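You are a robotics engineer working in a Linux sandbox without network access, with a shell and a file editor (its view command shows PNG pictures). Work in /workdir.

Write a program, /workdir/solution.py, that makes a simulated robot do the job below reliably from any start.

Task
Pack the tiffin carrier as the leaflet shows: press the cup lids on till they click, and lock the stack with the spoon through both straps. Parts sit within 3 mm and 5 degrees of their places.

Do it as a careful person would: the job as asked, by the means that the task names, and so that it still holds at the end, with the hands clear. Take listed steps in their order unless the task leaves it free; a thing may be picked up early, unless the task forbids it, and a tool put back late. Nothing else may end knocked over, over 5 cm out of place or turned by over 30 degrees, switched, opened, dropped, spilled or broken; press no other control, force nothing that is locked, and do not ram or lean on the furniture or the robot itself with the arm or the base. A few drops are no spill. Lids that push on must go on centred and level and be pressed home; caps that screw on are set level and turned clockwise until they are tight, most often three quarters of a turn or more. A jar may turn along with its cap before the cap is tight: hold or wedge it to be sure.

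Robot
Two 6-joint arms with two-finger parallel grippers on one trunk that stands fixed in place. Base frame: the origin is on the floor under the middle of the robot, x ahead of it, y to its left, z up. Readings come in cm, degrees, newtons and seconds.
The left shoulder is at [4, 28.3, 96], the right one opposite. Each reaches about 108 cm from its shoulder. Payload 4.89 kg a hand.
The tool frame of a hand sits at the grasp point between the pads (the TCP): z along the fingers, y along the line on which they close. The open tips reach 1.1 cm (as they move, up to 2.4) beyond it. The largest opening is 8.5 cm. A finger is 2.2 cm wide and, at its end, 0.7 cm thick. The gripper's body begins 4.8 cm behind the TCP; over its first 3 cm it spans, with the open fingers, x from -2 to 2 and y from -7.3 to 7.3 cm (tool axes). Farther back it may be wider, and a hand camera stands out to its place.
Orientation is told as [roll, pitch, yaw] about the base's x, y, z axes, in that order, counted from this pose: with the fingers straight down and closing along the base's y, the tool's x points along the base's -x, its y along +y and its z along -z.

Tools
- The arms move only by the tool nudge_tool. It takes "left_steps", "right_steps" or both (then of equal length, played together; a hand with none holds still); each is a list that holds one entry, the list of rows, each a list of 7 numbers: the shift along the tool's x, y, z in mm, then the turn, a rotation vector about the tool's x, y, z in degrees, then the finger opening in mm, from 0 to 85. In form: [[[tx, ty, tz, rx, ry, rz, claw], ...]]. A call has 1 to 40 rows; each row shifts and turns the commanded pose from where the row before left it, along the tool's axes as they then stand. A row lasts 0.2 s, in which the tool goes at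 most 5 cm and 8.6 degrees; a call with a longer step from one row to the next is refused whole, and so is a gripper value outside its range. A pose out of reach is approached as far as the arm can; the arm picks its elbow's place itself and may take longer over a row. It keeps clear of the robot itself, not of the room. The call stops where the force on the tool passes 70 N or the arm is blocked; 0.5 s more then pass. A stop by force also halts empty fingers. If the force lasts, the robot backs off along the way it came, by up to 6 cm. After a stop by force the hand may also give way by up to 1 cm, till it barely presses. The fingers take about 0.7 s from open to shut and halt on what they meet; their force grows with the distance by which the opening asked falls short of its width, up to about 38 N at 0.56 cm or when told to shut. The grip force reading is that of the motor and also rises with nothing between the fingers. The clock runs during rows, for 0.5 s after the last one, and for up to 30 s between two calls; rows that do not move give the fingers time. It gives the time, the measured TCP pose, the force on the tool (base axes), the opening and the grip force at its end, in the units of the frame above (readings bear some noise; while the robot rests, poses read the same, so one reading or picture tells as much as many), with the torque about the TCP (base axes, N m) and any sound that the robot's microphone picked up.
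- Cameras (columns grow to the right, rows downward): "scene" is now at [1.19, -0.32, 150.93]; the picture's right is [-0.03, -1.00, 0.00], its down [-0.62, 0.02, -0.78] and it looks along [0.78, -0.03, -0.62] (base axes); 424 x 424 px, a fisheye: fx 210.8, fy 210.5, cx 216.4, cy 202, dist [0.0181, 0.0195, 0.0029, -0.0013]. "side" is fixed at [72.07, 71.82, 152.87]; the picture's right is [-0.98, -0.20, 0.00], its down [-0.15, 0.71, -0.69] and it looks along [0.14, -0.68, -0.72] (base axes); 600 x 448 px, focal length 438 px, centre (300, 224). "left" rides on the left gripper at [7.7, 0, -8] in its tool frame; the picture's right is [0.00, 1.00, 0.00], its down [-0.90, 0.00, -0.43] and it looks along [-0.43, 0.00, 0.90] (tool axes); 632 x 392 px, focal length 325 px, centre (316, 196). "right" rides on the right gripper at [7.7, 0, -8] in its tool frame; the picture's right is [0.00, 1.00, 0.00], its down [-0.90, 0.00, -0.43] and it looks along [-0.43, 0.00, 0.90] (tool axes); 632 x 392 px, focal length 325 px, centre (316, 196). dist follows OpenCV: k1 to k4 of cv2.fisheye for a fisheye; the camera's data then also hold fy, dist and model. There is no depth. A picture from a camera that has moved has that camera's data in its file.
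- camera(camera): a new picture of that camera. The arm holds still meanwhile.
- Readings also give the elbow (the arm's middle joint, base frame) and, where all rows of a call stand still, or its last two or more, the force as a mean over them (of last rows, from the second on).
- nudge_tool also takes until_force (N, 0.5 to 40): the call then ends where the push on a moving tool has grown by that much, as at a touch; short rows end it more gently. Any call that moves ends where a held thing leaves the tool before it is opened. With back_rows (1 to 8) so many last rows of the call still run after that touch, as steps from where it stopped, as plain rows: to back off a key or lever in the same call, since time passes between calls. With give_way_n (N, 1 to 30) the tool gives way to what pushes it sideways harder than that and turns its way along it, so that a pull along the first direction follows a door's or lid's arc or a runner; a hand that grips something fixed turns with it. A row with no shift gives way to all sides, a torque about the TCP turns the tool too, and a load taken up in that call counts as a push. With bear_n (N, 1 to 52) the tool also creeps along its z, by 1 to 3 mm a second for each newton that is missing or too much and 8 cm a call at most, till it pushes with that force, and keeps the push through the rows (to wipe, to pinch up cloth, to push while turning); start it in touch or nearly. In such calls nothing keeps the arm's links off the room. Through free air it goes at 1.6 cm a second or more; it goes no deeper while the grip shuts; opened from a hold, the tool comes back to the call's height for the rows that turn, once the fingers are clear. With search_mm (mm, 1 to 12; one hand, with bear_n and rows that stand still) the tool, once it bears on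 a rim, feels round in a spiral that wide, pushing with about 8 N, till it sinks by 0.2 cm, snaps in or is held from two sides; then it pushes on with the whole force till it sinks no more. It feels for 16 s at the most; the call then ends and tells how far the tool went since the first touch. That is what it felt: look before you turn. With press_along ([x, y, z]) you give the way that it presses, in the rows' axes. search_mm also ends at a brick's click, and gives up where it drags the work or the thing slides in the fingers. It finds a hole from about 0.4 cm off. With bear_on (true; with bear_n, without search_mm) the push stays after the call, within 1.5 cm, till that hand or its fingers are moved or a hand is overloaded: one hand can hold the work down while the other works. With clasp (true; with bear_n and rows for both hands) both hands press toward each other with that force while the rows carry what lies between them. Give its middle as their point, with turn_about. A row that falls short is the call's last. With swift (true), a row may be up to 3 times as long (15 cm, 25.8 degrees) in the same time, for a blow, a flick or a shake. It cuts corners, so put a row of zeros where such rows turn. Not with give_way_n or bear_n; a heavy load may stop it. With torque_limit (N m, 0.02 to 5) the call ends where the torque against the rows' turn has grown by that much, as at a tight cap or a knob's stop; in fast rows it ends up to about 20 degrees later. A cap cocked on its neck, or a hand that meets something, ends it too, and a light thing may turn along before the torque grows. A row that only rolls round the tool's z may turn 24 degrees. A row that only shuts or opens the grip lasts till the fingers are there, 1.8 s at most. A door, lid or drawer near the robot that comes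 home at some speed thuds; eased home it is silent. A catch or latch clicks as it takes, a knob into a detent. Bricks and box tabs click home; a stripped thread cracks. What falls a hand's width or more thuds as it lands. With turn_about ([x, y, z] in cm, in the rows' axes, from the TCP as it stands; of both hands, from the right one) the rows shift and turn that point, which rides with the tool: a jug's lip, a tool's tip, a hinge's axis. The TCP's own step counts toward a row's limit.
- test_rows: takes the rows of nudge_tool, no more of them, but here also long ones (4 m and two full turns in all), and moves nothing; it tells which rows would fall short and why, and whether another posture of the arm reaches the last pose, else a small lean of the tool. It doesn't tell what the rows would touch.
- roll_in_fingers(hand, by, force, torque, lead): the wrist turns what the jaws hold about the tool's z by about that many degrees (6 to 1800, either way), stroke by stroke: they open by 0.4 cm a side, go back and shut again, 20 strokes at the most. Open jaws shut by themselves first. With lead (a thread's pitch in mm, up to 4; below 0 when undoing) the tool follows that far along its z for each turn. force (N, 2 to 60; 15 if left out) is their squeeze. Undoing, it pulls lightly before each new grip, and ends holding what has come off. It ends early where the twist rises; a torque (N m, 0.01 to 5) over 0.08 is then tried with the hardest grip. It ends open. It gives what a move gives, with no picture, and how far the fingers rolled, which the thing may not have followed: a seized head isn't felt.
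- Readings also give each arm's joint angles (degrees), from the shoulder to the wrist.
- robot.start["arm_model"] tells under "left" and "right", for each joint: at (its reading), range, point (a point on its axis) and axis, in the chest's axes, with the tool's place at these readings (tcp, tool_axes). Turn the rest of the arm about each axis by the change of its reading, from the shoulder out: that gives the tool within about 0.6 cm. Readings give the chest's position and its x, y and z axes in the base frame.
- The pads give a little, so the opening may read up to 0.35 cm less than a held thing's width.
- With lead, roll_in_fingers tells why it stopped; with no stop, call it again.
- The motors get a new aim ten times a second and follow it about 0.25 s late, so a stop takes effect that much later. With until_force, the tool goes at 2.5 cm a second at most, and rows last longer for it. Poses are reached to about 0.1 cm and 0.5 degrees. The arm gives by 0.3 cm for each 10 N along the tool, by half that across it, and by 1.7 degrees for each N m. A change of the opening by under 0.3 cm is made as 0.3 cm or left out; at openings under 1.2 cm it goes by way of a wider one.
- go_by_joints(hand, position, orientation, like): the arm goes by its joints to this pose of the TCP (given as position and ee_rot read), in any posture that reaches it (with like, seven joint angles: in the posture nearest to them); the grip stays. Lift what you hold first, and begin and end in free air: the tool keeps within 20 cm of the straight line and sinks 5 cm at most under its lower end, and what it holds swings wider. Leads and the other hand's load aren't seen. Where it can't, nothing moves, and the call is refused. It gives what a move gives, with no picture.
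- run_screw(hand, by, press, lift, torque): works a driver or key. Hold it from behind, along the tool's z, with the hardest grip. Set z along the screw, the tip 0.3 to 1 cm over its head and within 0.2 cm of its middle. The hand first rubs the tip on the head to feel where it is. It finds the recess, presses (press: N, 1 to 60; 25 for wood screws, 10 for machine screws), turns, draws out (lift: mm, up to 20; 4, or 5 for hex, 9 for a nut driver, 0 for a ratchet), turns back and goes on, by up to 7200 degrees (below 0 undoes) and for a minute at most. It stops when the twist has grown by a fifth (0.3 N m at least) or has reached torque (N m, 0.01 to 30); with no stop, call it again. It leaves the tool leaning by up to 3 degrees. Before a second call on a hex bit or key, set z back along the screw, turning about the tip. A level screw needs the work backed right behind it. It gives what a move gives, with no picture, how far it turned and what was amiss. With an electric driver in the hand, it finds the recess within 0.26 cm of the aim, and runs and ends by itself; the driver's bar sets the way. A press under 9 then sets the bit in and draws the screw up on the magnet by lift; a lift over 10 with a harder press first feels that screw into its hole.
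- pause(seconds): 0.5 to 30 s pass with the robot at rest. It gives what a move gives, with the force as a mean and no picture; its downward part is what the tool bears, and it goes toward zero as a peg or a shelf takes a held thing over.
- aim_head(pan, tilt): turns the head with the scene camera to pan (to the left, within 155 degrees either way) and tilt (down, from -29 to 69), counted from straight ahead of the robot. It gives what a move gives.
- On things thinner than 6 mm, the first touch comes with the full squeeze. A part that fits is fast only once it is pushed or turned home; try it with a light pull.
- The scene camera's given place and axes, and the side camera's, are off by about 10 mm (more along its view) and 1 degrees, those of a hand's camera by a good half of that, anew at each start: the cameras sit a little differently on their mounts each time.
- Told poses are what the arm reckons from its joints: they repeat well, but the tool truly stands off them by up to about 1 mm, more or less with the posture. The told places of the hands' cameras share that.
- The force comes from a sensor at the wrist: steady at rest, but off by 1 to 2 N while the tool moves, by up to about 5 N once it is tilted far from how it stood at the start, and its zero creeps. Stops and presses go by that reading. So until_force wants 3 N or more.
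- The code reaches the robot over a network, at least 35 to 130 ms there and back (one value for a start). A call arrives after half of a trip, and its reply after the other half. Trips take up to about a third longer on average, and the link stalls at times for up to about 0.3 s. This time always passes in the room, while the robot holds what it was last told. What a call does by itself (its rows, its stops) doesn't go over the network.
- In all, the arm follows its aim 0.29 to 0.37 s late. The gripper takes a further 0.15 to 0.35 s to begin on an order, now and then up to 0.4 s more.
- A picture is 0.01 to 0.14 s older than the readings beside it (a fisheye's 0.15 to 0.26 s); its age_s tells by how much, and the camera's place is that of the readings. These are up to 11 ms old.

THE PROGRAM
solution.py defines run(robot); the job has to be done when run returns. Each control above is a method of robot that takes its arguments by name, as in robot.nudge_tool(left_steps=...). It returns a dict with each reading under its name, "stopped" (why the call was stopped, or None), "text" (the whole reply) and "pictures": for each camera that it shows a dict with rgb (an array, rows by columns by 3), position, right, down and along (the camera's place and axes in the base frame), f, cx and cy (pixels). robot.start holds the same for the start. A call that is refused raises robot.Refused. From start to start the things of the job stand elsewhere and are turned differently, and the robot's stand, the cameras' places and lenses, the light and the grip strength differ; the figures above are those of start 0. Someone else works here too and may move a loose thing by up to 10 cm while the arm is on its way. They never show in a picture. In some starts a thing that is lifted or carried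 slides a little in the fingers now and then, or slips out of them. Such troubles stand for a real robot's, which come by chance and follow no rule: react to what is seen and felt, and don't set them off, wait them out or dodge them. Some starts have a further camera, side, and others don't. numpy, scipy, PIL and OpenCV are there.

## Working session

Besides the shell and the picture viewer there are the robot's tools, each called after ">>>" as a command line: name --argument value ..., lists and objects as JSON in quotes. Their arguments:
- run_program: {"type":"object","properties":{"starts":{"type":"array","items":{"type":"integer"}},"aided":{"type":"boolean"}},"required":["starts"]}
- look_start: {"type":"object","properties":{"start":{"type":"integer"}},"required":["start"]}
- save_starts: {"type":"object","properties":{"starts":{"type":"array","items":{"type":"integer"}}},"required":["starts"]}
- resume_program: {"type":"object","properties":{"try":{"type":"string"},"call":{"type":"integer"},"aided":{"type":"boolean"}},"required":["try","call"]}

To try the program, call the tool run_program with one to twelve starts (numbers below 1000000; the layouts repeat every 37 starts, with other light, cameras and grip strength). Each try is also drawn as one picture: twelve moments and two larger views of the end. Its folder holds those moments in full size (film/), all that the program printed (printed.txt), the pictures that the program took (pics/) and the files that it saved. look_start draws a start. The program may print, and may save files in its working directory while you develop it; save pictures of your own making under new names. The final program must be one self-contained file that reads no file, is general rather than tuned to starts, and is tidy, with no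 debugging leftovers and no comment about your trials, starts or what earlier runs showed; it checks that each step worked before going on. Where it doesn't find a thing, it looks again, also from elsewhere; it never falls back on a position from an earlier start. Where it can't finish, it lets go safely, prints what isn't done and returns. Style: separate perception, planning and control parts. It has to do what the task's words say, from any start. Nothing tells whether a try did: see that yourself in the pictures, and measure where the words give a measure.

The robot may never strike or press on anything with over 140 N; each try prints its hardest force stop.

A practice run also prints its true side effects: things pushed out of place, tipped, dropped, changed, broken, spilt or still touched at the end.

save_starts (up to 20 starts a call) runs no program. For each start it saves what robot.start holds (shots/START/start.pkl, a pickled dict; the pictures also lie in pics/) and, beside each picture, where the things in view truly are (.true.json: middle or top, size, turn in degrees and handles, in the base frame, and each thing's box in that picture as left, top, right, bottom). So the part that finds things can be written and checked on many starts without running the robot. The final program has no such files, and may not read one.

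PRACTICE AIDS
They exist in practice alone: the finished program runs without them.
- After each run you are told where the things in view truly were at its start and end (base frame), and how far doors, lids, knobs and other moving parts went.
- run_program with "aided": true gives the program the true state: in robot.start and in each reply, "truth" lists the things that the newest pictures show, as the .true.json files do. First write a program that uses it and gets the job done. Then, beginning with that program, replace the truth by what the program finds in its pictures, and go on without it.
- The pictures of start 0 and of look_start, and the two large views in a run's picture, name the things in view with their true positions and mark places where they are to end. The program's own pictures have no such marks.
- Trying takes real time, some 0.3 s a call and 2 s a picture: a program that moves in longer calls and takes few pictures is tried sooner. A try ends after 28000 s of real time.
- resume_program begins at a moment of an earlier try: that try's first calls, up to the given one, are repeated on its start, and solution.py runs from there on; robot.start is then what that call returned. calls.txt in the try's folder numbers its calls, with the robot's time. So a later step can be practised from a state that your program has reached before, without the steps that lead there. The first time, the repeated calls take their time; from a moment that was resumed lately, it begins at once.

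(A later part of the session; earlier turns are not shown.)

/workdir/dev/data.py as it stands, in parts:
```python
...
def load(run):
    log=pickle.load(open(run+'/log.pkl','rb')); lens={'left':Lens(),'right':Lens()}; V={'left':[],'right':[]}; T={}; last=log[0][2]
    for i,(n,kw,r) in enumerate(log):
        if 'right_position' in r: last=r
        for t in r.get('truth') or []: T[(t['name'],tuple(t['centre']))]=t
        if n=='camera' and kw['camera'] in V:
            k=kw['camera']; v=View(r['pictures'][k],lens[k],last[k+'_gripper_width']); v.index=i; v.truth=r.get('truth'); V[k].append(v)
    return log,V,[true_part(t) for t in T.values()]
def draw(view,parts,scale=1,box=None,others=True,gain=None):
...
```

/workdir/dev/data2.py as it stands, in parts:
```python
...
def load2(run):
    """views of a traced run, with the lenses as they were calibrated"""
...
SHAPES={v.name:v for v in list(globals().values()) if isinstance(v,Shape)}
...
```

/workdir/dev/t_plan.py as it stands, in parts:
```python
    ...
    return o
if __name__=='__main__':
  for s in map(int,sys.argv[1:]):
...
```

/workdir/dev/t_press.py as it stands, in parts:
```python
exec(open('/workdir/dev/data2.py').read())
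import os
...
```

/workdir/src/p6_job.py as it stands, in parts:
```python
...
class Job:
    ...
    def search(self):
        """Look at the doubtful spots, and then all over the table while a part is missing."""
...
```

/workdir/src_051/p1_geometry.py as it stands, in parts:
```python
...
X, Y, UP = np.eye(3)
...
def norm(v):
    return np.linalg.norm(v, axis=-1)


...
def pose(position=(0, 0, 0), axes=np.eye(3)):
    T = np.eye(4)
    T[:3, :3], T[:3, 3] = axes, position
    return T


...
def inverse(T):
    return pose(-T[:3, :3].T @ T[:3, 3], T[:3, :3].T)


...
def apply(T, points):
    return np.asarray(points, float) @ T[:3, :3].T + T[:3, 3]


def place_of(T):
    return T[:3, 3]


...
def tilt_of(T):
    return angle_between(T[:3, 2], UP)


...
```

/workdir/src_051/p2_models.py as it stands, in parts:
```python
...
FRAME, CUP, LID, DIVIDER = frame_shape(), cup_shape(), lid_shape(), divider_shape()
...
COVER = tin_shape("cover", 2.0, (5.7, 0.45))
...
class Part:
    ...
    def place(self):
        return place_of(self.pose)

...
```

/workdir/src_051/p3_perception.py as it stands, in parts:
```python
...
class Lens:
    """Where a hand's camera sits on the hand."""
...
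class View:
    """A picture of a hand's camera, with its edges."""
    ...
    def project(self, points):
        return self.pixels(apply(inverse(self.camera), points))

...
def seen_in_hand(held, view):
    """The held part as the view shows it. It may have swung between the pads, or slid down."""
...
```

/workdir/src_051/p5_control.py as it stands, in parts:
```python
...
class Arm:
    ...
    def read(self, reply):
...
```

View /workdir/pics/m1.png

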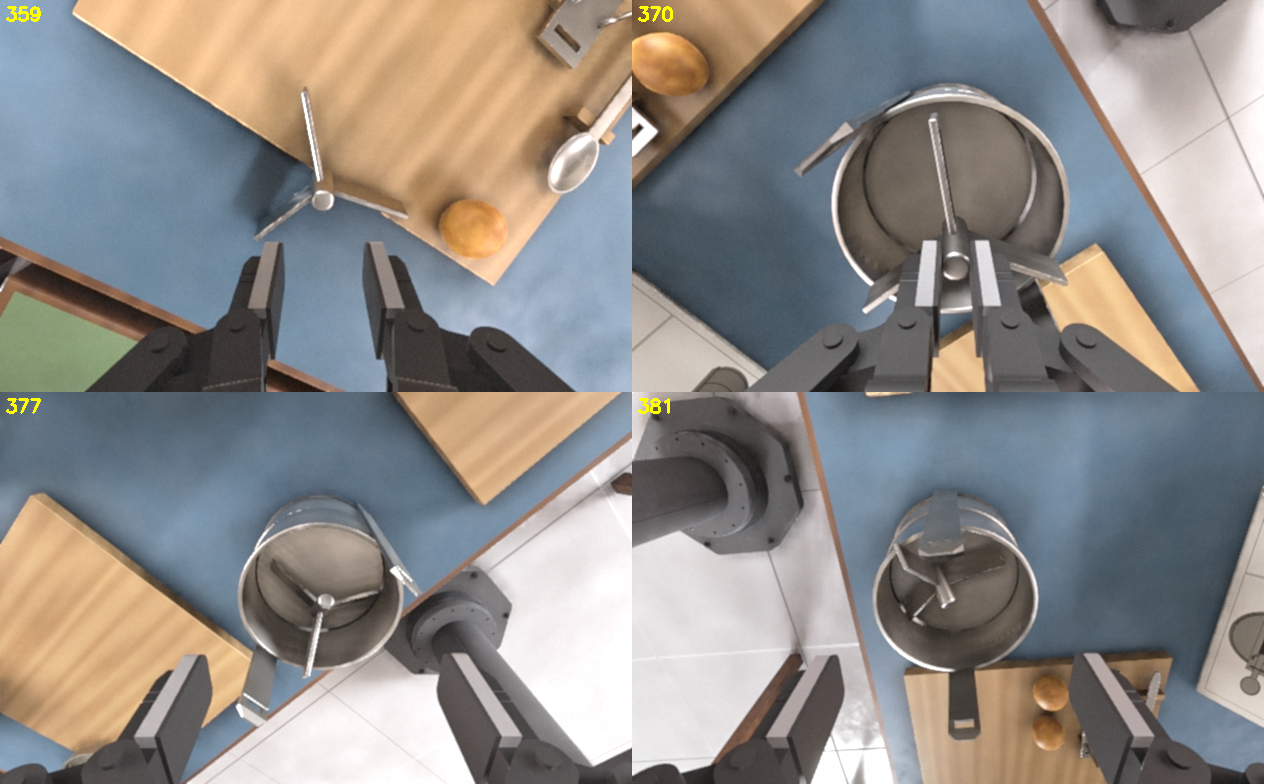

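```bash
cd /workdir; sed -n '/^def leeway/,/^def sweep\|^def calibrate/p' src/p3_perception.py | head -150; grep -n "^def \|^class " src/p3_perception.py
```

```text
def leeway(shape, across=2.0, height=2.0, tilt=20.0, yaw=20.0):
    """How far a fit may stray from its first guess, along and about the part's own axes."""
    roll = 0.01 if shape in (THREADED_SPOON, LYING_CUP) else tilt
    return np.array([across, across, height, roll, tilt, yaw if shape.period else 0.01])


def fit(part, views, freedom, others=(), slack=0.4, pivot=np.eye(4)):
    """The part at the pose near its present one that best suits the edges in the views.

    The freedom counts along and about the axes of pivot, a pose in the part's own frame.
    """
    part = replace(part)
    guess, stiffness = part.pose @ pivot, np.diag(np.asarray(freedom, float) ** -2)
    schedule = np.geomspace(slack, 0.06, 4 + int(2 * np.log2(slack / 0.06)))
    for round_, spread in enumerate(schedule):
        if round_ in (0, len(schedule) // 2):
            seen = [(view, visible_samples(part, view, others)) for view in views]
            seen = [(view, chosen) for view, chosen in seen if chosen.sum() >= 8]
        samples, here = moved(part.pose, part.shape.edges), part.pose @ pivot
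        matches = [match_edges(view, samples[chosen], spread) for view, chosen in seen]
        normal, pull = stiffness.copy(), stiffness @ step_of(inverse(here) @ guess)
        for match in matches:
            J = match.jacobian(here)
            weighted = J.T * match.weights * max(1.0, spread / 0.1) ** 2
            normal += weighted @ J
            pull += weighted @ match.offsets
        part.pose = nudged(here, np.linalg.solve(normal, pull)) @ inverse(pivot)
    count = sum(len(match.quality) for match in matches)
    part.score = sum(match.quality.sum() for match in matches) / (count + 10)
    return part


def distance_between(a, b):
    """The farthest that a point of one pose of a part is from the same point of another."""
    return norm(a.surface - b.surface).max()


def settled(part, heights):
    """The part laid level at one of these heights, if it lies nearly so; else None."""
    levels = [replace(part, pose=shifted(aligned(part.pose, UP), (z - part.place[2]) * UP)) for z in heights]
    tolerance = 0.8 if part.shape is DUMPLING else 0.45  # its soft outline tells its height less well
    return next((level for level in levels if distance_between(level, part) < tolerance), None)


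def seen_in_hand(held, view):
    """The held part as the view shows it. It may have swung between the pads, or slid down."""
    pads = pose((fingertip(view.width) - 0.5) * UP)

    def tried(freedom, swing=0.0, slide=0.0):
        in_tool = pads @ pose(slide * UP) @ turned(Y, swing) @ inverse(pads) @ held.pose
        return fit(replace(held, pose=view.tool @ in_tool), [view], freedom,
                   slack=0.3, pivot=inverse(in_tool) @ pads)

    unmoved = replace(held, pose=view.tool @ held.pose)
    if held.shape is DUMPLING:  # too round to be measured from one side
        return unmoved
    slim = held.shape is SPOON  # so that a small swing or slide can't be told from none
    steady, loose = tried([0.3, 0.1, 0.001, 0.01, 0.01, 3.0]), [0.4, 0.1, 0.001 if slim else 0.4, 2.0, 5.0, 3.0]
    slid = tried(loose)
    if slid.score < 0.45:
        slides = (0, 0.6, 1.2) if slid.score < 0.3 and not slim else (0,)
        others = [tried(loose, swing, slide) for slide in slides for swing in range(-30, 31, 6)]
        slid = max([slid, *others], key=lambda part: part.score + 0.1 * (part is slid))
    if distance_between(slid, steady) > (1.1 if slim else 0.3) and slid.score > max(steady.score + 0.08, 0.4):
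        return slid
    return steady if steady.score > 0.3 else unmoved


def pad_matches(view, slack):
    return match_edges(view, moved(view.tool, pad_edges(view.width)[0]), slack)


def calibrate_by_pads(views):
7:def told_pose(picture):
12:class Lens:
24:class View:
77:def sample(image, pixels, interpolation=cv2.INTER_LINEAR):
81:def gradient_tensor(rgb):
90:def edge_points(samples, eye):
101:class Matches:
115:def match_edges(view, samples, slack):
141:def visible_samples(part, view, others=()):
150:def leeway(shape, across=2.0, height=2.0, tilt=20.0, yaw=20.0):
156:def fit(part, views, freedom, others=(), slack=0.4, pivot=np.eye(4)):
182:def distance_between(a, b):
187:def settled(part, heights):
194:def seen_in_hand(held, view):
218:def pad_matches(view, slack):
222:def calibrate_by_pads(views):
236:def calibrate_by_board(views, board):
252:def calibrate(views, parts, slack=0.5):
282:class EdgeVolume:
368:def stances_of(shape):
379:def overlap(a, b):
385:def patch_colour(part, views):
393:def looks_right(part, views):
403:def refined(shape, guess, views, known):
417:def could_rest(part, floor, props, tolerance):
425:def find_parts(wanted, views, centre, half_size, known=(), props=(), tolerance=0.5, height=9):
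454:def colours_at(picture, points):
469:def warmth_at(pictures, points):
479:def best_match(pictures, poses, span, pattern):
490:def find_boards(pictures):
```

```bash
cd /workdir; cat > dev/t_slide.py <<'E'
import glob,re,sys,numpy as np
for b in sys.argv[1:]:
  for d in sorted(glob.glob(f'/workdir/runs/{b}_*')):
    L=open(d+'/out.txt').read().splitlines()
    for i,l in enumerate(L):
        m=re.search(r'held (.*?) s0.*moved \[(.*?)\]',l)
        if m and 'spoon' not in l:
            v=np.array(m.group(2).split(),float); e=re.search(r'err \[(.*?)\]',l); e=np.array(e.group(1).split(),float) if e else np.zeros(3)
            if abs(v[2])>.15 or abs(v[3:5]).max()>1.5 or abs(e).max()>.27:
                nx=next((x for x in L[i+1:] if 'lowered' in x or 'Setback' in x),'')
                print(d.split('start')[-1],re.sub(r'\s+',' ',l)[:125],'|',re.sub(r'\s+',' ',nx)[5:20])
E
python3 dev/t_slide.py 047 048 051 056 | grep -v "^109" | head -70
```

```text
17 [403] held divider s0.63 tilt 0.7/0 err [-0.14 -0.06 0.13] yaw -0.6 moved [ 0.04 0.05 0.48 0.55 0.7 -0.45] |  lowered 0.13 m
17 [527] held flatbread tin s0.53 tilt 2.0/2 err [ 0.13 -0.03 0.22] moved [ 0.06 -0.01 0.36 -1.22 -1.52 0.12] |  lowered 0.19 m
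24 [83] held deep tin s0.41 tilt 24.6/5 err [-0.27 -1.86 2.81] moved [ 0.64 -0.05 0.19 -1.35 -24.64 -0.07] | lowered 3.58 mi
24 [97] held deep tin s0.61 tilt 0.3/44 err [-0.78 -1.8 0.65] moved [ 0. -0. -0. -0. -0. 0.] | lowered 3.58 mi
24 [100] held deep tin s0.61 tilt 0.2/43 err [-0.78 -1.85 0.67] moved [ 0. -0. -0. -0. 0. 0.] |  lowered 3.49 m
24 [104] held deep tin s0.61 tilt 0.2/43 err [-0.71 -1.83 0.7 ] moved [ 0. -0. -0. -0. -0. -0.] |  lowered 3.59 m
24 [108] held deep tin s0.61 tilt 0.4/43 err [-0.72 -1.86 0.7 ] moved [ 0. -0. -0. -0. 0. 0.] |  lowered 3.54 m
24 [112] held deep tin s0.61 tilt 0.4/44 err [-0.68 -1.83 0.65] moved [ 0. -0. -0. 0. -0. 0.] |  lowered 3.53 m
24 [116] held deep tin s0.61 tilt 0.2/43 err [-0.74 -1.8 0.66] moved [ 0. -0. -0. 0. 0. -0.] | ck: the deep ti
24 [122] held deep tin s0.61 tilt 0.3/43 err [-0.12 -1.93 0.64] moved [ 0. -0. -0. 0. -0. 0.] |  lowered 3.60 m
24 [366] held lid s0.45 tilt 0.9/1 err [0.01 0.07 0.23] moved [ 0.02 -0.01 0.54 0.29 -0.64 0.14] |  lowered 0.29 m
25 [317] held deep tin s0.65 tilt 0.8/0 err [ 0.04 -0.09 0.27] moved [-0.01 -0.05 -0.18 -0.43 -0.63 0.2 ] |  lowered 0.24 m
25 [321] held deep tin s0.56 tilt 0.2/1 err [0.08 0. 0.29] moved [ 0.01 0.02 -0. -0. 0. -0.25] |  lowered 0.24 m
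25 [478] held flatbread tin s0.67 tilt 1.2/1 err [-0.02 -0.07 0.25] moved [-0.01 -0.04 -0.2 -0.11 -1.17 0.29] |  lowered 0.39 m
25 [481] held flatbread tin s0.67 tilt 0.2/2 err [ 0.03 -0.08 0.35] moved [ 0.01 -0. -0. -0. 0. -0.1 ] |  lowered 0.39 m
27 [560] held flatbread tin s0.42 tilt 0.4/1 err [-0.25 0.07 0.85] moved [ 0.05 -0.1 0. 0. -0. -0.54] |  lowered 0.24 m
27 [567] held flatbread tin s0.63 tilt 1.8/2 err [-0.07 -0.06 0.23] moved [-0.05 0.11 0.4 1.54 -1.1 0.59] |  lowered 0.24 m
28 [314] held upturned cup s0.53 tilt 92.1/91 err [1.41 0.9 1.56] moved [-0.39 -0. 0.4 0.07 -1.99 0.24] |  lowered -0.03 
28 [345] held lying cup s0.69 tilt 90.2/1 err [1.87 1.24 1.52] yaw -166.5 moved [ 0.04 0. -0. 0. -0. -0.68] |  lowered 0.03 m
28 [577] held deep tin s0.58 tilt 0.3/0 err [0.05 0.04 0.39] moved [-0.02 0.06 -0. 0. -0. -0.16] |  lowered 0.32 m
28 [581] held deep tin s0.53 tilt 0.3/0 err [0.02 0.02 0.4 ] moved [ 0.01 -0. -0. 0. -0. 0.12] |  lowered 0.32 m
28 [586] held deep tin s0.51 tilt 0.0/0 err [0. 0.06 0.34] moved [ 0.01 -0.02 -0. 0. -0. 0.12] |  lowered 0.56 m
28 [590] held deep tin s0.55 tilt 0.1/0 err [-0.04 0.04 0.37] moved [-0.02 0.03 -0. 0. -0. -0.23] |  lowered 0.33 m
28 [595] held deep tin s0.49 tilt 0.1/0 err [0.03 0.06 0.35] moved [ 0.02 -0.02 -0. 0. -0. 0.18] |  lowered 0.51 m
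28 [599] held deep tin s0.51 tilt 0.2/0 err [-0.01 0.01 0.3 ] moved [ 0.01 -0.03 -0. 0. -0. 0.09] |  lowered 0.34 m
28 [603] held deep tin s0.49 tilt 0.2/0 err [-0.05 0.06 0.31] moved [-0.01 0.01 -0. 0. -0. -0.11] |  lowered 0.33 m
29 [424] held divider s0.68 tilt 3.6/4 err [0.06 0.12 0.09] yaw -0.5 moved [ 0.13 0.05 0.04 0.75 -3.04 -0.21] |  lowered -0.02 
43 [387] held deep tin s0.55 tilt 0.2/0 err [-0.01 0.07 0.28] moved [ 0. 0.03 -0. 0. -0. 0.04] |  lowered 0.20 m
43 [420] held divider s0.62 tilt 0.3/0 err [-0.07 -0.06 -0.01] yaw -0.4 moved [-0.01 0.01 0.4 0.08 -0.26 -0.6 ] |  lowered 0.03 m
43 [517] held dumpling s0.67 tilt 0.3/1 err [ 0.04 -0.1 0.29] moved [-0. 0. 0. -0. 0. 0.] |  lowered -0.01 
28 [85] held deep tin s0.35 tilt 0.3/0 err [0.01 0.03 0.28] moved [-0.02 -0.01 -0. -0. -0. 0.18] | lowered 0.25 mi
30 [372] held cup s0.61 tilt 0.4/2 err [0.25 0.28 0.14] moved [-0. -0. -0. -0. -0. 0.] |  lowered 0.20 m
30 [376] held cup s0.32 tilt 0.2/3 err [0.29 0.21 0.12] moved [ 0.04 -0.1 0. 0. 0. 0.31] |  lowered 0.20 m
31 [51] held frame s0.73 tilt 0.5/1 err [ 0.08 -0.04 -0.12] yaw -0.2 moved [-0.07 0. 0.22 -0.39 -0.17 -0.11] | lowered -0.13 m
33 [432] held dumpling s0.70 tilt 0.3/141 err [-0.07 0.05 0.52] moved [ 0. -0. -0. -0. 0. 0.] |  lowered 0.04 m
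33 [436] held dumpling s0.70 tilt 0.2/141 err [-0.07 0. 0.54] moved [-0. 0. 0. 0. 0. 0.] |  lowered 0.04 m
35 [451] held dumpling s0.58 tilt 0.1/0 err [-0. -0.03 1.03] moved [-0. 0. -0. -0. 0. 0.] |  lowered 0.64 m
61 [54] held frame s0.59 tilt 0.8/1 err [ 0.13 0.03 -0.17] yaw -0.7 moved [ 0.19 0.03 0.2 0.48 -0.46 0.33] | lowered -0.17 m
67 [51] held frame s0.68 tilt 0.7/1 err [ 0.08 0.06 -0.17] yaw 0.3 moved [ 0.04 -0.01 0.17 -0.53 -0.2 -0.08] | lowered -0.13 m
67 [558] held flatbread tin s0.42 tilt 2.5/2 err [ 0.17 -0.13 0.44] moved [ 0.1 -0.01 0.31 0.27 -2.5 -0.18] |  lowered 0.39 m
67 [561] held flatbread tin s0.45 tilt 0.2/3 err [ 0.09 -0.07 0.47] moved [ 0.04 -0.07 0. 0. 0. 0.12] |  lowered 0.39 m
67 [566] held flatbread tin s0.52 tilt 0.2/2 err [ 0.01 -0.17 0.49] moved [ 0.04 -0. 0. 0. 0. 0.32] |  lowered 0.38 m
67 [570] held flatbread tin s0.51 tilt 0.2/2 err [-0.03 -0.13 0.46] moved [ 0.03 -0.04 0. 0. 0. 0.2 ] |  lowered 0.63 m
67 [574] held flatbread tin s0.49 tilt 0.1/2 err [-0. -0.19 0.4 ] moved [0.02 0.03 0. 0. 0. 0.28] |  lowered 0.35 m
67 [578] held flatbread tin s0.52 tilt 0.3/2 err [ 0.03 -0.09 0.42] moved [0.03 0.01 0. 0. 0. 0.22] |  lowered 0.38 m
67 [582] held flatbread tin s0.49 tilt 0.2/2 err [-0.05 -0.21 0.57] moved [ 0.01 -0.07 0. 0. 0. 0.34] |  lowered 0.42 m
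100 [189] held cup s0.70 tilt 3.6/3 err [-0. 0.03 0.04] moved [ 0.11 0.01 0.13 0.24 -3.92 0.08] |  lowered 0.06 m
101 [511] held cover s0.60 tilt 0.0/1 err [-0.03 0.07 0.34] moved [ 0.02 -0.04 0. -0. -0. -0.18] |  lowered 0.27 m
101 [514] held cover s0.59 tilt 0.0/1 err [-0.04 0.15 0.3 ] moved [ 0. -0.02 0. 0. -0. -0.02] |  lowered 0.27 m
103 [545] held flatbread tin s0.58 tilt 0.3/1 err [0. 0.02 0.3 ] moved [ 0. 0.06 0. -0. -0. 0.05] |  lowered 0.23 m
106 [80] held deep tin s0.63 tilt 0.1/1 err [ 0.09 -0.07 0.31] moved [-0.05 -0.02 -0. -0. -0. 0.47] | lowered 0.23 mi
107 [51] held frame s0.69 tilt 0.4/1 err [-0.19 0.09 -0.2 ] yaw 0.7 moved [ 0.06 0.01 0.25 -0.27 -0.08 -0.51] | lowered -0.17 m
107 [447] held dumpling s0.52 tilt 0.1/141 err [ 0.26 -0.04 3.53] moved [ 0. 0. -0. -0. 0. -0.] |  lowered -0.02 
108 [214] held lid s0.57 tilt 0.1 at [71.92 -4.86 93.65] moved [ 0.2 -0. 0.33 0.01 0.07 -0. ] |  lowered 0.09 m
108 [511] held flatbread tin s0.64 tilt 1.6/0 err [ 0.09 -0.06 0.35] moved [ 0.06 -0.01 -0.3 0.73 -1.56 -0.01] |  lowered 0.37 m
108 [514] held flatbread tin s0.65 tilt 0.3/2 err [ 0.01 -0.05 0.37] moved [ 0.02 -0.01 0. 0. 0. 0.22] |  lowered 0.37 m
108 [519] held flatbread tin s0.62 tilt 0.0/1 err [-0.02 -0.08 0.33] moved [-0. -0. -0. -0. -0. 0.01] |  lowered 0.41 m
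108 [531] held flatbread tin s0.57 tilt 0.2/0 err [-0.02 -0.05 0.33] moved [ 0.01 0.01 -0. -0. -0. -0.14] |  lowered 0.42 m
108 [536] held flatbread tin s0.56 tilt 0.2/1 err [-0.03 -0.06 0.33] moved [-0.04 -0.01 -0. -0. -0. 0.29] |  lowered 0.37 m
114 [482] held flatbread tin s0.64 tilt 2.6/1 err [ 0.09 -0.05 0.31] moved [ 0.11 -0.03 -0.24 0.45 -2.69 -0.01] |  lowered 0.33 m
114 [485] held flatbread tin s0.63 tilt 0.1/1 err [0.07 0.02 0.28] moved [ 0.01 -0.01 -0. 0. 0. 0.09] |  lowered 0.33 m
114 [494] held flatbread tin s0.62 tilt 0.1/1 err [ 0.08 -0.01 0.28] moved [-0.01 -0. -0. -0. -0. -0.09] |  lowered 0.33 m
114 [498] held flatbread tin s0.57 tilt 0.4/1 err [ 0.06 -0.04 0.28] moved [-0.03 0. -0. -0. -0. -0.25] |  lowered 0.28 m
115 [512] held flatbread tin s0.67 tilt 2.9/3 err [ 0.1 -0.08 0.12] moved [ 0.12 0.03 -0.02 0.57 -3.35 -0. ] |  lowered 0.07 m
115 [542] held cover s0.57 tilt 0.2/1 err [-0.13 0.08 0.3 ] moved [ 0.01 -0.02 0. 0. 0. -0.05] |  lowered 0.17 m
116 [320] held deep tin s0.62 tilt 0.5/0 err [0.09 0.02 0.28] moved [ 0.06 -0.05 -0.17 -0.53 -0.36 -0.23] |  lowered 0.17 m
117 [404] held dumpling s0.62 tilt 0.1/0 err [0.03 0.02 0.32] moved [-0. 0. -0. -0. -0. -0.] |  lowered 0.02 m
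117 [408] held dumpling s0.62 tilt 0.1/0 err [-0.04 0.02 0.34] moved [ 0. -0. -0. -0. 0. 0.] |  lowered 0.02 m
119 [84] held deep tin s0.62 tilt 0.8/0 err [-0.02 -0.08 -0.11] moved [-0.01 0.07 0.17 0.6 0.07 0.01] | lowered -0.10 m
120 [344] held deep tin s0.66 tilt 0.7/0 err [-0.05 0.04 0.32] moved [-0.01 -0.07 -0.23 -0.57 -0.07 0.06] |  lowered 0.21 m
```

```bash
cd /workdir; sed -n 1,148p src/p3_perception.py; cat dev/data.py | head -40
```

```text
# ======================================================================================
# Perception
# ======================================================================================

def told_pose(picture):
    axes = np.array([picture[key] for key in ("right", "down", "along")]).T
    return pose(picture["position"], Rotation.from_matrix(axes).as_matrix())


class Lens:
    """Where a hand's camera sits on the hand."""

    def __init__(self):
        self.told_mount, self.count = MOUNT, 0  # as the robot tells it, averaged over the pictures
        self.correction = np.eye(4)  # from MOUNT to where it truly is

    def note(self, picture, tool):
        self.count += 1
        self.told_mount = between(self.told_mount, inverse(tool) @ told_pose(picture), 1 / self.count)


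class View:
    """A picture of a hand's camera, with its edges."""

    def __init__(self, picture, lens, width):
        self.told, self.lens, self.width = told_pose(picture), lens, width
        self.held = None  # the part between the fingers, which hides what is behind it
        self.rgb = np.float32(picture["rgb"])
        self.focal = picture["f"]
        self.centre = np.array([picture["cx"], picture["cy"]]) - 0.5
        self.gradient = gradient_tensor(self.rgb)
        self.mask_fingers()

    @property
    def tool(self):
        return self.told @ inverse(self.lens.told_mount)

    @property
    def camera(self):
        return self.tool @ MOUNT @ self.lens.correction

    def cast(self):
        """The colour that grey has in this picture, as the fingers show it."""
        fingers = self.rgb[cv2.dilate(self.free, np.ones((25, 25), np.uint8)) == 0] + 4
        return np.median(fingers / fingers[:, 1:2], axis=0)

    def pixels(self, local):
        return self.centre + self.focal * local[..., :2] / np.maximum(local[..., 2:], 0.5)

    def project(self, points):
        return self.pixels(apply(inverse(self.camera), points))

    def mask_fingers(self):
        free = np.ones(self.rgb.shape[:2], np.uint8)
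        for (low, high), sign in itertools.product(finger_boxes(self.width), (-1, 1)):
            corners = np.maximum(grid(*zip(low, high)).reshape(-1, 3), [-9, self.width / 2, -9]) * [1, sign, 1]
            hull = cv2.convexHull(np.int32(self.project(apply(self.tool, corners))))
            cv2.fillConvexPoly(free, hull, 0)
        self.free = cv2.erode(free, np.ones((7, 7), np.uint8), borderValue=0)

    def shows(self, points, blockers=()):
        """Which of the points are in the picture, with nothing in front of them."""
        local = apply(inverse(self.camera), points)
        seen = (local[:, 2] > 2) & (sample(self.free, self.pixels(local)[None], cv2.INTER_NEAREST)[0] > 0)
        eye = place_of(self.camera)
        sight = unit(points.mean(0) - eye)
        spread = norm(points - points.mean(0)).max()
        for part in blockers:
            if norm(np.cross(part.middle - eye, sight)) < part.shape.size + spread:
                seen &= ~part.hides(eye, points)
        return seen


def sample(image, pixels, interpolation=cv2.INTER_LINEAR):
    return cv2.remap(image, np.float32(pixels), None, interpolation)


def gradient_tensor(rgb):
    """Squared colour gradient (xx, xy, yy), scaled so that 1 is a faint but real edge."""
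    smooth = cv2.GaussianBlur(np.sqrt(rgb + 10), (0, 0), 0.8)
    gx, gy = (cv2.Scharr(smooth, cv2.CV_32F, *order) / 32 for order in ((1, 0), (0, 1)))
    tensor = np.stack([(gx * gx).sum(2), (gx * gy).sum(2), (gy * gy).sum(2)], -1)
    grain = np.median(tensor[::3, ::3, 0] + tensor[::3, ::3, 2])
    return tensor / np.float32(6 * grain + (0.008 * smooth.mean()) ** 2)


def edge_points(samples, eye):
    """Where the samples of an edge are when they are seen from the eye."""
    points, directions, radii = samples[:, :3], samples[:, 3:6], samples[:, 6:]
    towards = eye - points
    towards = towards - directions * (towards * directions).sum(1, keepdims=True)
    sine = np.minimum(radii / (norm(towards)[:, None] + 1e-9), 0.99)
    towards = unit(towards)
    return points + radii * (sine * towards + np.sqrt(1 - sine ** 2) * np.cross(directions, towards))


@dataclass
class Matches:
    """Edge samples, each with the edge in the picture that lies nearest to it."""
    points: np.ndarray
    slopes: np.ndarray  # pixels across the edge for each cm that the point moves
    offsets: np.ndarray  # pixels to the picture's edge
    weights: np.ndarray
    quality: np.ndarray

    def jacobian(self, T):
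        """How the offsets shrink with a shift along and a turn about the axes of T."""
        slopes = self.slopes @ T[:3, :3]
        return np.hstack([slopes, np.radians(np.cross(apply(inverse(T), self.points), slopes))])


def match_edges(view, samples, slack):
    """Search across each sample, about as far as slack (cm), for an edge that runs its way."""
    camera = view.camera
    points = edge_points(samples, place_of(camera))
    local = apply(inverse(camera), points)
    scale = view.focal / np.maximum(local[:, 2], 2)
    normals = unit(np.cross(local, samples[:, 3:6] @ camera[:3, :3])[:, :2])
    spread = np.maximum(slack * scale, 1.0)[:, None]
    reach = int(min(2.5 * spread.max(), 45)) + 2
    across = np.arange(-reach, reach + 1.0)
    tensor = sample(view.gradient, view.pixels(local)[:, None] + across[:, None] * normals[:, None])
    nx, ny = normals[:, :1], normals[:, 1:]
    energy = nx * nx * tensor[..., 0] + 2 * nx * ny * tensor[..., 1] + ny * ny * tensor[..., 2]
    strength = np.sqrt(np.maximum(energy, 0))
    before, here, after = strength[:, :-2], strength[:, 1:-1], strength[:, 2:]
    parallel = np.clip(4 * (energy / (tensor[..., 0] + tensor[..., 2] + 1e-6))[:, 1:-1] - 2.8, 0, 1)
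    evidence = (here >= before) * (here > after) * parallel * here ** 2 / (here ** 2 + 1)
    offsets = across[1:-1] + np.clip((after - before) / (4 * here - 2 * before - 2 * after + 1e-6), -1, 1)
    weights = evidence * np.exp(-0.5 * (offsets / spread) ** 2)
    offsets = (weights * offsets).sum(1) / (weights.sum(1) + 1e-9)
    quality = weights.max(1)
    depthwise = -(normals * local[:, :2]).sum(1) / np.maximum(local[:, 2], 2)
    slopes = scale[:, None] * np.column_stack([normals, depthwise]) @ camera[:3, :3].T
    return Matches(points, slopes, offsets, quality / (4 * spread[:, 0] ** 2), quality)


def visible_samples(part, view, others=()):
    """Which samples of a part's edges the view shows."""
    samples = moved(part.pose, part.shape.edges)
    eye = place_of(view.camera)
    points = edge_points(samples, eye)
    end_on = norm(np.cross(unit(points - eye), samples[:, 3:6])) < 0.25
    return view.shows(points, [part, *others, *filter(None, [view.held])]) & ~end_on

import sys,pickle,time,glob,re; sys.path.insert(0,'/workdir')
import numpy as np
for f in ('p1_geometry','p2_models','p3_perception','p4_planning'): exec(compile(open(f'/workdir/src/{f}.py').read(),f,'exec'))
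np.set_printoptions(precision=2,suppress=True,linewidth=200)
SH={'tiffin frame':FRAME,'locking spoon':SPOON,'relish cup lid':LID,'tiffin cover':COVER,'tiffin divider':DIVIDER,'fried dumpling':DUMPLING,'deep tiffin tin':DEEP_TIN,'flatbread tin':BREAD_TIN,'relish cup':CUP,'tiffin handle':HANDLE}
def true_part(t):
    s=SH[t['name']]; c=np.array(t['centre'],float); c[2]-=t['size'][2]/2
    if s is SPOON: c[2]+=.5
    if s is DIVIDER: c=c-1.35*heading(t['yaw']+90)
    p=Part(s,level_pose(c,t['yaw'])); p.tilt=t['tilt']; p.centre=np.array(t['centre']); return p
def load(run):
    log=pickle.load(open(run+'/log.pkl','rb')); lens={'left':Lens(),'right':Lens()}; V={'left':[],'right':[]}; T={}; last=log[0][2]
    for i,(n,kw,r) in enumerate(log):
        if 'right_position' in r: last=r
        for t in r.get('truth') or []: T[(t['name'],tuple(t['centre']))]=t
        if n=='camera' and kw['camera'] in V:
            k=kw['camera']; v=View(r['pictures'][k],lens[k],last[k+'_gripper_width']); v.index=i; v.truth=r.get('truth'); V[k].append(v)
    return log,V,[true_part(t) for t in T.values()]
def draw(view,parts,scale=1,box=None,others=True,gain=None):
    im=view.rgb[:,:,::-1]; 
    x0,y0,x1,y1=box or (0,0,632,392)
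    im=cv2.warpAffine(im,np.float32([[scale,0,(-x0+.5)*scale-.5],[0,scale,(-y0+.5)*scale-.5]]),(int((x1-x0)*scale),int((y1-y0)*scale)),flags=cv2.INTER_CUBIC)
    im=np.uint8(np.clip(im/(gain or np.percentile(im,99.5)),0,1)**.8*255).copy()
    for p in parts:
        ch=visible_samples(p,view,[q for q in parts if q is not p] if others else [])
        P=edge_points(moved(p.pose,p.shape.edges[ch]),place_of(view.camera))
        for u,v in (view.project(P)-[x0,y0]+.5)*scale-.5: cv2.circle(im,(int(round(u)),int(round(v))),1 if scale>2 else 0,(0,255,0),-1)
    return im
def crop(view,part,parts=None,size=240):
    uv=view.project(apply(part.pose,part.shape.surface)); c=(uv.max(0)+uv.min(0))/2; h=(uv.max(0)-uv.min(0)).max()*.56
    return cv2.resize(draw(view,[part] if parts is None else parts,size/(2*h),(c[0]-h,c[1]-h,c[0]+h,c[1]+h)),(size,size))
def d6(T): return np.r_[place_of(T),rotation_vector(T[:3,:3])]
def true_lens(W,P):
    """lens from the true heights of flat parts, without the pads"""
    calibrate_by_pads(W); lens=W[0].lens
    flat=[p for p in P if p.tilt<1 and p.shape in (CUP,LID,DEEP_TIN,BREAD_TIN,COVER,FRAME)]
    flat=[p for p in flat if fit(p,W,leeway(p.shape)).score>.3]
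    for it,spread in enumerate([.3,.2,.15,.1,.06,.06,.06]):
        N=np.eye(6)*.1; g=np.zeros(6)
        for p in flat:
```

```bash
cd /workdir; cat > dev/mk_held.py <<'E'
exec(open('/workdir/dev/data2.py').read())
out=[]
for b in sys.argv[1:]:
  for run in sorted(glob.glob(f'/workdir/runs/{b}_*')):
    log,S,idx,view=load2(run); seen=set()
    for l in open(run+'/out.txt'):
        m=re.match(r'\[(\d+)\]\s+held (.*?) s0',l)
        if not m or m.group(2) in('spoon','threaded spoon','dumpling') or m.group(2) in seen or m.group(2) not in SHAPES: continue
        i=int(m.group(1)); v=view(i); c=[p for p in v.truth if p.shape is SHAPES[m.group(2)] and norm(p.middle-place_of(v.tool))<12 and p.place[2]>77 and p.tilt<=1]
        if not c: continue
        p=min(c,key=lambda p:norm(p.middle-place_of(v.tool))); seen.add(m.group(2))
        r=log[i][2]['pictures'][v.side]
        out.append((run.split('/')[-1],i,m.group(2),p.pose,{**r,'rgb':np.uint8(v.rgb)},v.lens.correction,v.lens.told_mount,v.width))
pickle.dump(out,open('/workdir/dev/held.pkl','wb')); print(len(out))
E
OMP_NUM_THREADS=1 python3 dev/mk_held.py 051 056
cat > dev/t_held.py <<'E'
exec(open('/workdir/dev/data2.py').read())
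import collections
def cases(names=None):
    for run,i,name,T,pic,corr,told,width in pickle.load(open('/workdir/dev/held.pkl','rb')):
        if names and name not in names: continue
        L=Lens(); L.correction,L.told_mount=corr,told; yield run,i,Part(SHAPES[name],T),View(pic,L,width)
if __name__=='__main__':
    R=collections.defaultdict(list)
    for run,i,p,v in cases():
        for s in (0,.4,.7,1.0):
            if s>.7 and p.shape in (COVER,LID): continue
            prior=replace(p,pose=pose(-s*UP)@inverse(v.tool)@p.pose); q=seen_in_hand(prior,v); R[p.shape.name,s].append(np.r_[q.place-p.place,tilt_of(q.pose),q.score])
    for k,e in sorted(R.items()):
        e=np.array(e); print(f'{k[0]:14}{k[1]:4} n{len(e)} z',np.percentile(e[:,2],[0,10,50,90,100]),'xy',np.percentile(norm(e[:,:2]),[50,90,100]),'tilt',np.percentile(e[:,3],[50,100]),'s',np.percentile(e[:,4],[0,50]))
E
OMP_NUM_THREADS=1 python3 dev/t_held.py
```

```text
179
cover            0 n21 z [-0.15 -0.    0.    0.    0.  ] xy [0.08 0.12 0.18] tilt [0.   1.41] s [0.46 0.56]
cover          0.4 n21 z [0.07 0.13 0.4  0.4  0.4 ] xy [0.07 0.14 0.15] tilt [0.   2.28] s [0.39 0.59]
cover          0.7 n21 z [0.29 0.32 0.41 0.7  0.7 ] xy [0.07 0.14 0.18] tilt [1.54 3.81] s [0.31 0.55]
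cup              0 n24 z [-0.   -0.    0.    0.    0.07] xy [0.07 0.13 0.16] tilt [0.   0.56] s [0.48 0.68]
cup            0.4 n24 z [-0.11 -0.08 -0.01  0.07  0.13] xy [0.11 0.17 0.22] tilt [1.15 2.43] s [0.57 0.74]
cup            0.7 n24 z [-0.09 -0.05  0.01  0.15  0.37] xy [0.09 0.14 0.36] tilt [1.26 2.8 ] s [0.56 0.67]
cup            1.0 n24 z [0.06 0.18 0.45 0.6  1.  ] xy [0.06 0.12 0.5 ] tilt [2.79 4.34] s [0.   0.56]
deep tin         0 n24 z [-0. -0.  0.  0.  0.] xy [0.11 0.17 0.18] tilt [0.   0.01] s [0.47 0.59]
deep tin       0.4 n24 z [0.09 0.22 0.4  0.4  0.4 ] xy [0.11 0.18 0.25] tilt [0.   1.14] s [0.45 0.59]
deep tin       0.7 n24 z [0.12 0.24 0.3  0.35 0.42] xy [0.09 0.17 0.21] tilt [0.79 1.22] s [0.58 0.68]
deep tin       1.0 n24 z [0.14 0.26 0.34 0.38 0.43] xy [0.1  0.16 0.22] tilt [0.68 1.55] s [0.55 0.67]
divider          0 n22 z [-0.03 -0.01  0.    0.    0.01] xy [0.06 0.11 0.15] tilt [0.   0.07] s [0.57 0.64]
divider        0.4 n22 z [-0.04 -0.04  0.1   0.4   0.42] xy [0.11 0.27 0.33] tilt [0.49 1.32] s [0.51 0.64]
divider        0.7 n22 z [-0.03  0.05  0.15  0.27  0.7 ] xy [0.13 0.2  0.55] tilt [0.57 1.37] s [0.5  0.61]
divider        1.0 n22 z [-0.1   0.17  0.52  1.    1.05] xy [0.22 0.51 0.55] tilt [0.62 8.7 ] s [0.   0.47]
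flatbread tin    0 n21 z [-0.   -0.    0.    0.    0.33] xy [0.07 0.13 0.25] tilt [0.   1.24] s [0.52 0.58]
flatbread tin  0.4 n21 z [0.14 0.19 0.4  0.4  0.4 ] xy [0.1  0.15 0.27] tilt [0.   2.69] s [0.42 0.61]
flatbread tin  0.7 n21 z [0.17 0.31 0.41 0.47 0.7 ] xy [0.1  0.17 0.3 ] tilt [1.35 2.72] s [0.48 0.62]
flatbread tin  1.0 n21 z [0.39 0.46 0.55 0.74 1.08] xy [0.1  0.28 0.4 ] tilt [1.59 9.94] s [0.41 0.53]
frame            0 n24 z [-0.15 -0.08  0.    0.01  0.02] xy [0.1  0.18 0.24] tilt [0.01 1.13] s [0.54 0.64]
frame          0.4 n24 z [-0.18 -0.13 -0.07 -0.02  0.04] xy [0.12 0.19 0.23] tilt [0.57 1.11] s [0.62 0.69]
frame          0.7 n24 z [-0.16 -0.12 -0.06  0.    0.05] xy [0.12 0.19 0.24] tilt [0.56 1.08] s [0.62 0.69]
frame          1.0 n24 z [-0.15 -0.1  -0.04  0.02  0.06] xy [0.12 0.2  0.24] tilt [0.56 1.07] s [0.62 0.69]
handle           0 n20 z [-0.01 -0.01 -0.    0.    0.02] xy [0.07 0.1  0.1 ] tilt [0.   0.22] s [0.54 0.62]
handle         0.4 n20 z [0.19 0.39 0.4  0.4  0.42] xy [0.06 0.13 0.13] tilt [0.   0.96] s [0.52 0.61]
handle         0.7 n20 z [0.28 0.3  0.37 0.7  0.7 ] xy [0.06 0.13 0.17] tilt [1.39 2.2 ] s [0.51 0.62]
handle         1.0 n20 z [0.4  0.43 0.52 0.64 1.  ] xy [0.08 0.12 0.17] tilt [2.63 3.96] s [0.47 0.62]
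lid              0 n23 z [-0.01 -0.01  0.    0.01  0.01] xy [0.06 0.11 0.11] tilt [0.01 0.04] s [0.44 0.56]
lid            0.4 n23 z [0.   0.04 0.1  0.19 0.4 ] xy [0.07 0.17 0.28] tilt [0.48 2.92] s [0.39 0.56]
lid            0.7 n23 z [-0.03  0.09  0.15  0.25  0.69] xy [0.09 0.11 0.23] tilt [0.34 3.15] s [0.   0.54]
```

```bash
cd /workdir; sed -n 1,146p src/p2_models.py | sed -n '/^def polyline/,/^class Box/p' | head -60; sed -n 136,145p src/p2_models.py; cat > /tmp/v.py <<'E'
__name__='x'; exec(open('/workdir/dev/t_held.py').read())
ims=[]
for k,(run,i,p,v) in enumerate(cases(['deep tin'])):
    if k in(1,14):
        uv=v.project(apply(p.pose,p.shape.surface)); lo,hi=np.maximum(uv.min(0)-15,0),np.minimum(uv.max(0)+15,[632,392])
        ims.append(cv2.resize(draw(v,[p],3,(lo[0],lo[1],lo[0]+400,lo[1]+300)),(800,600),interpolation=cv2.INTER_AREA))
cv2.imwrite('/workdir/pics/m1.png',np.hstack(ims))
E
OMP_NUM_THREADS=1 python3 /tmp/v.py
```

```text
def polyline(corners, spacing=0.5):
    return np.vstack([line(a, b, spacing) for a, b in zip(corners, corners[1:])])


def rectangle(x0, x1, y0, y1, z, spacing=0.5):
    return polyline([(x0, y0, z), (x1, y0, z), (x1, y1, z), (x0, y1, z), (x0, y0, z)], spacing)


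def outline(start, end, radius, spacing=0.5):
    return np.vstack([line(start, end, spacing, radius), line(end, start, spacing, radius)])


def bead(radius, height, thickness):
    """Both outlines of a rolled rim."""
    core = circle(radius, height)
    return np.vstack([edge(core[:, :3], sign * core[:, 3:6], thickness) for sign in (-1, 1)])


def moved(T, samples):
    return np.column_stack([apply(T, samples[:, :3]), samples[:, 3:6] @ T[:3, :3].T, samples[:, 6]])


class Shape:
    """A kind of part. Its origin lies under its middle, level with its foot."""

    def __init__(self, name, edges, solids, period=0, leans=(), rests=(0, BOARD_THICKNESS),
                 patch=None, food=False, doubts=(), least_score=0.35, kind=None):
        self.name, self.edges, self.solids = name, np.vstack(edges), solids
        self.kind = kind or self  # the upright shape, if this is one that has fallen over
        self.period = period  # turn about z after which it looks the same; 0 if it is round
        self.leans = leans  # tilts at which it rests when it hangs over a board's edge
        self.rests = rests  # heights over the table at which it may lie level
        self.patch, self.food = patch, food  # a circle on its top, and whether that shows food or steel
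        self.doubts = doubts  # moves that hardly change how it looks from afar
        self.least_score = least_score  # that a find must have to be believed
        self.surface = np.vstack([solid.surface() for solid in solids])
        self.height = self.surface[:, 2].max()
        self.radius = norm(self.surface[:, :2]).max()
        self.size = np.hypot(self.radius, self.height / 2)


def tin_shape(name, height, floor):
    """An open tin with a rounded rim; floor is the radius and height of what is seen inside it."""
    edges = [bead(5.96, height - 0.14, 0.15), circle(*floor), circle(6.08, 0.5),
             outline(0.5 * UP, (height - 0.3) * UP, 6.08)]
    return Shape(name, edges, [Ring(5.8, 6.1, 0.5, height - 0.14), Ring(5.9, 6.02, 0.5, height),
                                Ring(0, 5.8, 0, floor[1])],
                 leans=[15], patch=circle(3, floor[1]), food=floor[1] > 1, least_score=0.45)


def cup_shape():
    edges = [circle(2.35, 3), circle(2.04, 3), circle(2.35, 0), outline(0 * UP, 3 * UP, 2.35)]
def tin_shape(name, height, floor):
    """An open tin with a rounded rim; floor is the radius and height of what is seen inside it."""
    edges = [bead(5.96, height - 0.14, 0.15), circle(*floor), circle(6.08, 0.5),
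             outline(0.5 * UP, (height - 0.3) * UP, 6.08)]
    return Shape(name, edges, [Ring(5.8, 6.1, 0.5, height - 0.14), Ring(5.9, 6.02, 0.5, height),
                                Ring(0, 5.8, 0, floor[1])],
                 leans=[15], patch=circle(3, floor[1]), food=floor[1] > 1, least_score=0.45)


def cup_shape():Traceback (most recent call last):
  File "/tmp/v.py", line 1, in <module>
    __name__='x'; exec(open('/workdir/dev/t_held.py').read())
                  ~~~~^^^^^^^^^^^^^^^^^^^^^^^^^^^^^^^^^^^^^^^
  File "<string>", line 1, in <module>
  File "<string>", line 1, in <module>
  File "<string>", line 3, in <module>
  File "p4_planning", line 7, in <module>
    return _process_class(cls, init, repr, eq, order, unsafe_hash,
                          frozen, match_args, kw_only, slots,
                          weakref_slot)
    and _is_type(type, cls, dataclasses, dataclasses.KW_ONLY,
        ~~~~~~~~^^^^^^^^^^^^^^^^^^^^^^^^^^^^^^^^^^^^^^^^^^^^^
                 _is_kw_only))):
                 ^^^^^^^^^^^^
    ns = sys.modules.get(cls.__module__).__dict__
         ^^^^^^^^^^^^^^^^^^^^^^^^^^^^^^^^^^^^^^^^
AttributeError: 'NoneType' object has no attribute '__dict__'. Did you mean: '__dir__'?
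```

View /workdir/pics/m1.png

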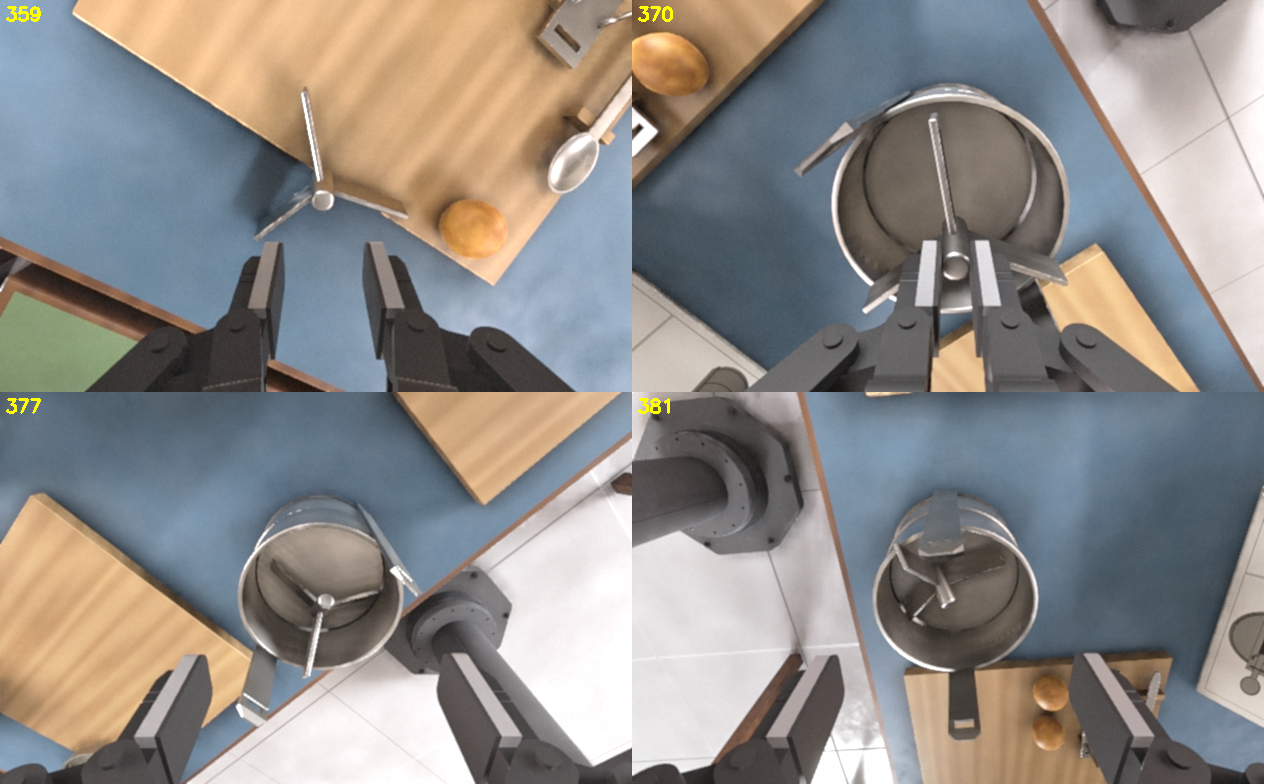

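```bash
cd /workdir; sed -i "s/^if __name__=='__main__':/if sys.argv[0].endswith('t_held.py'):/" dev/t_held.py; sed -i "s/^__name__='x'; //" /tmp/v.py; OMP_NUM_THREADS=1 python3 /tmp/v.py && echo ok
```

```text
ok
```

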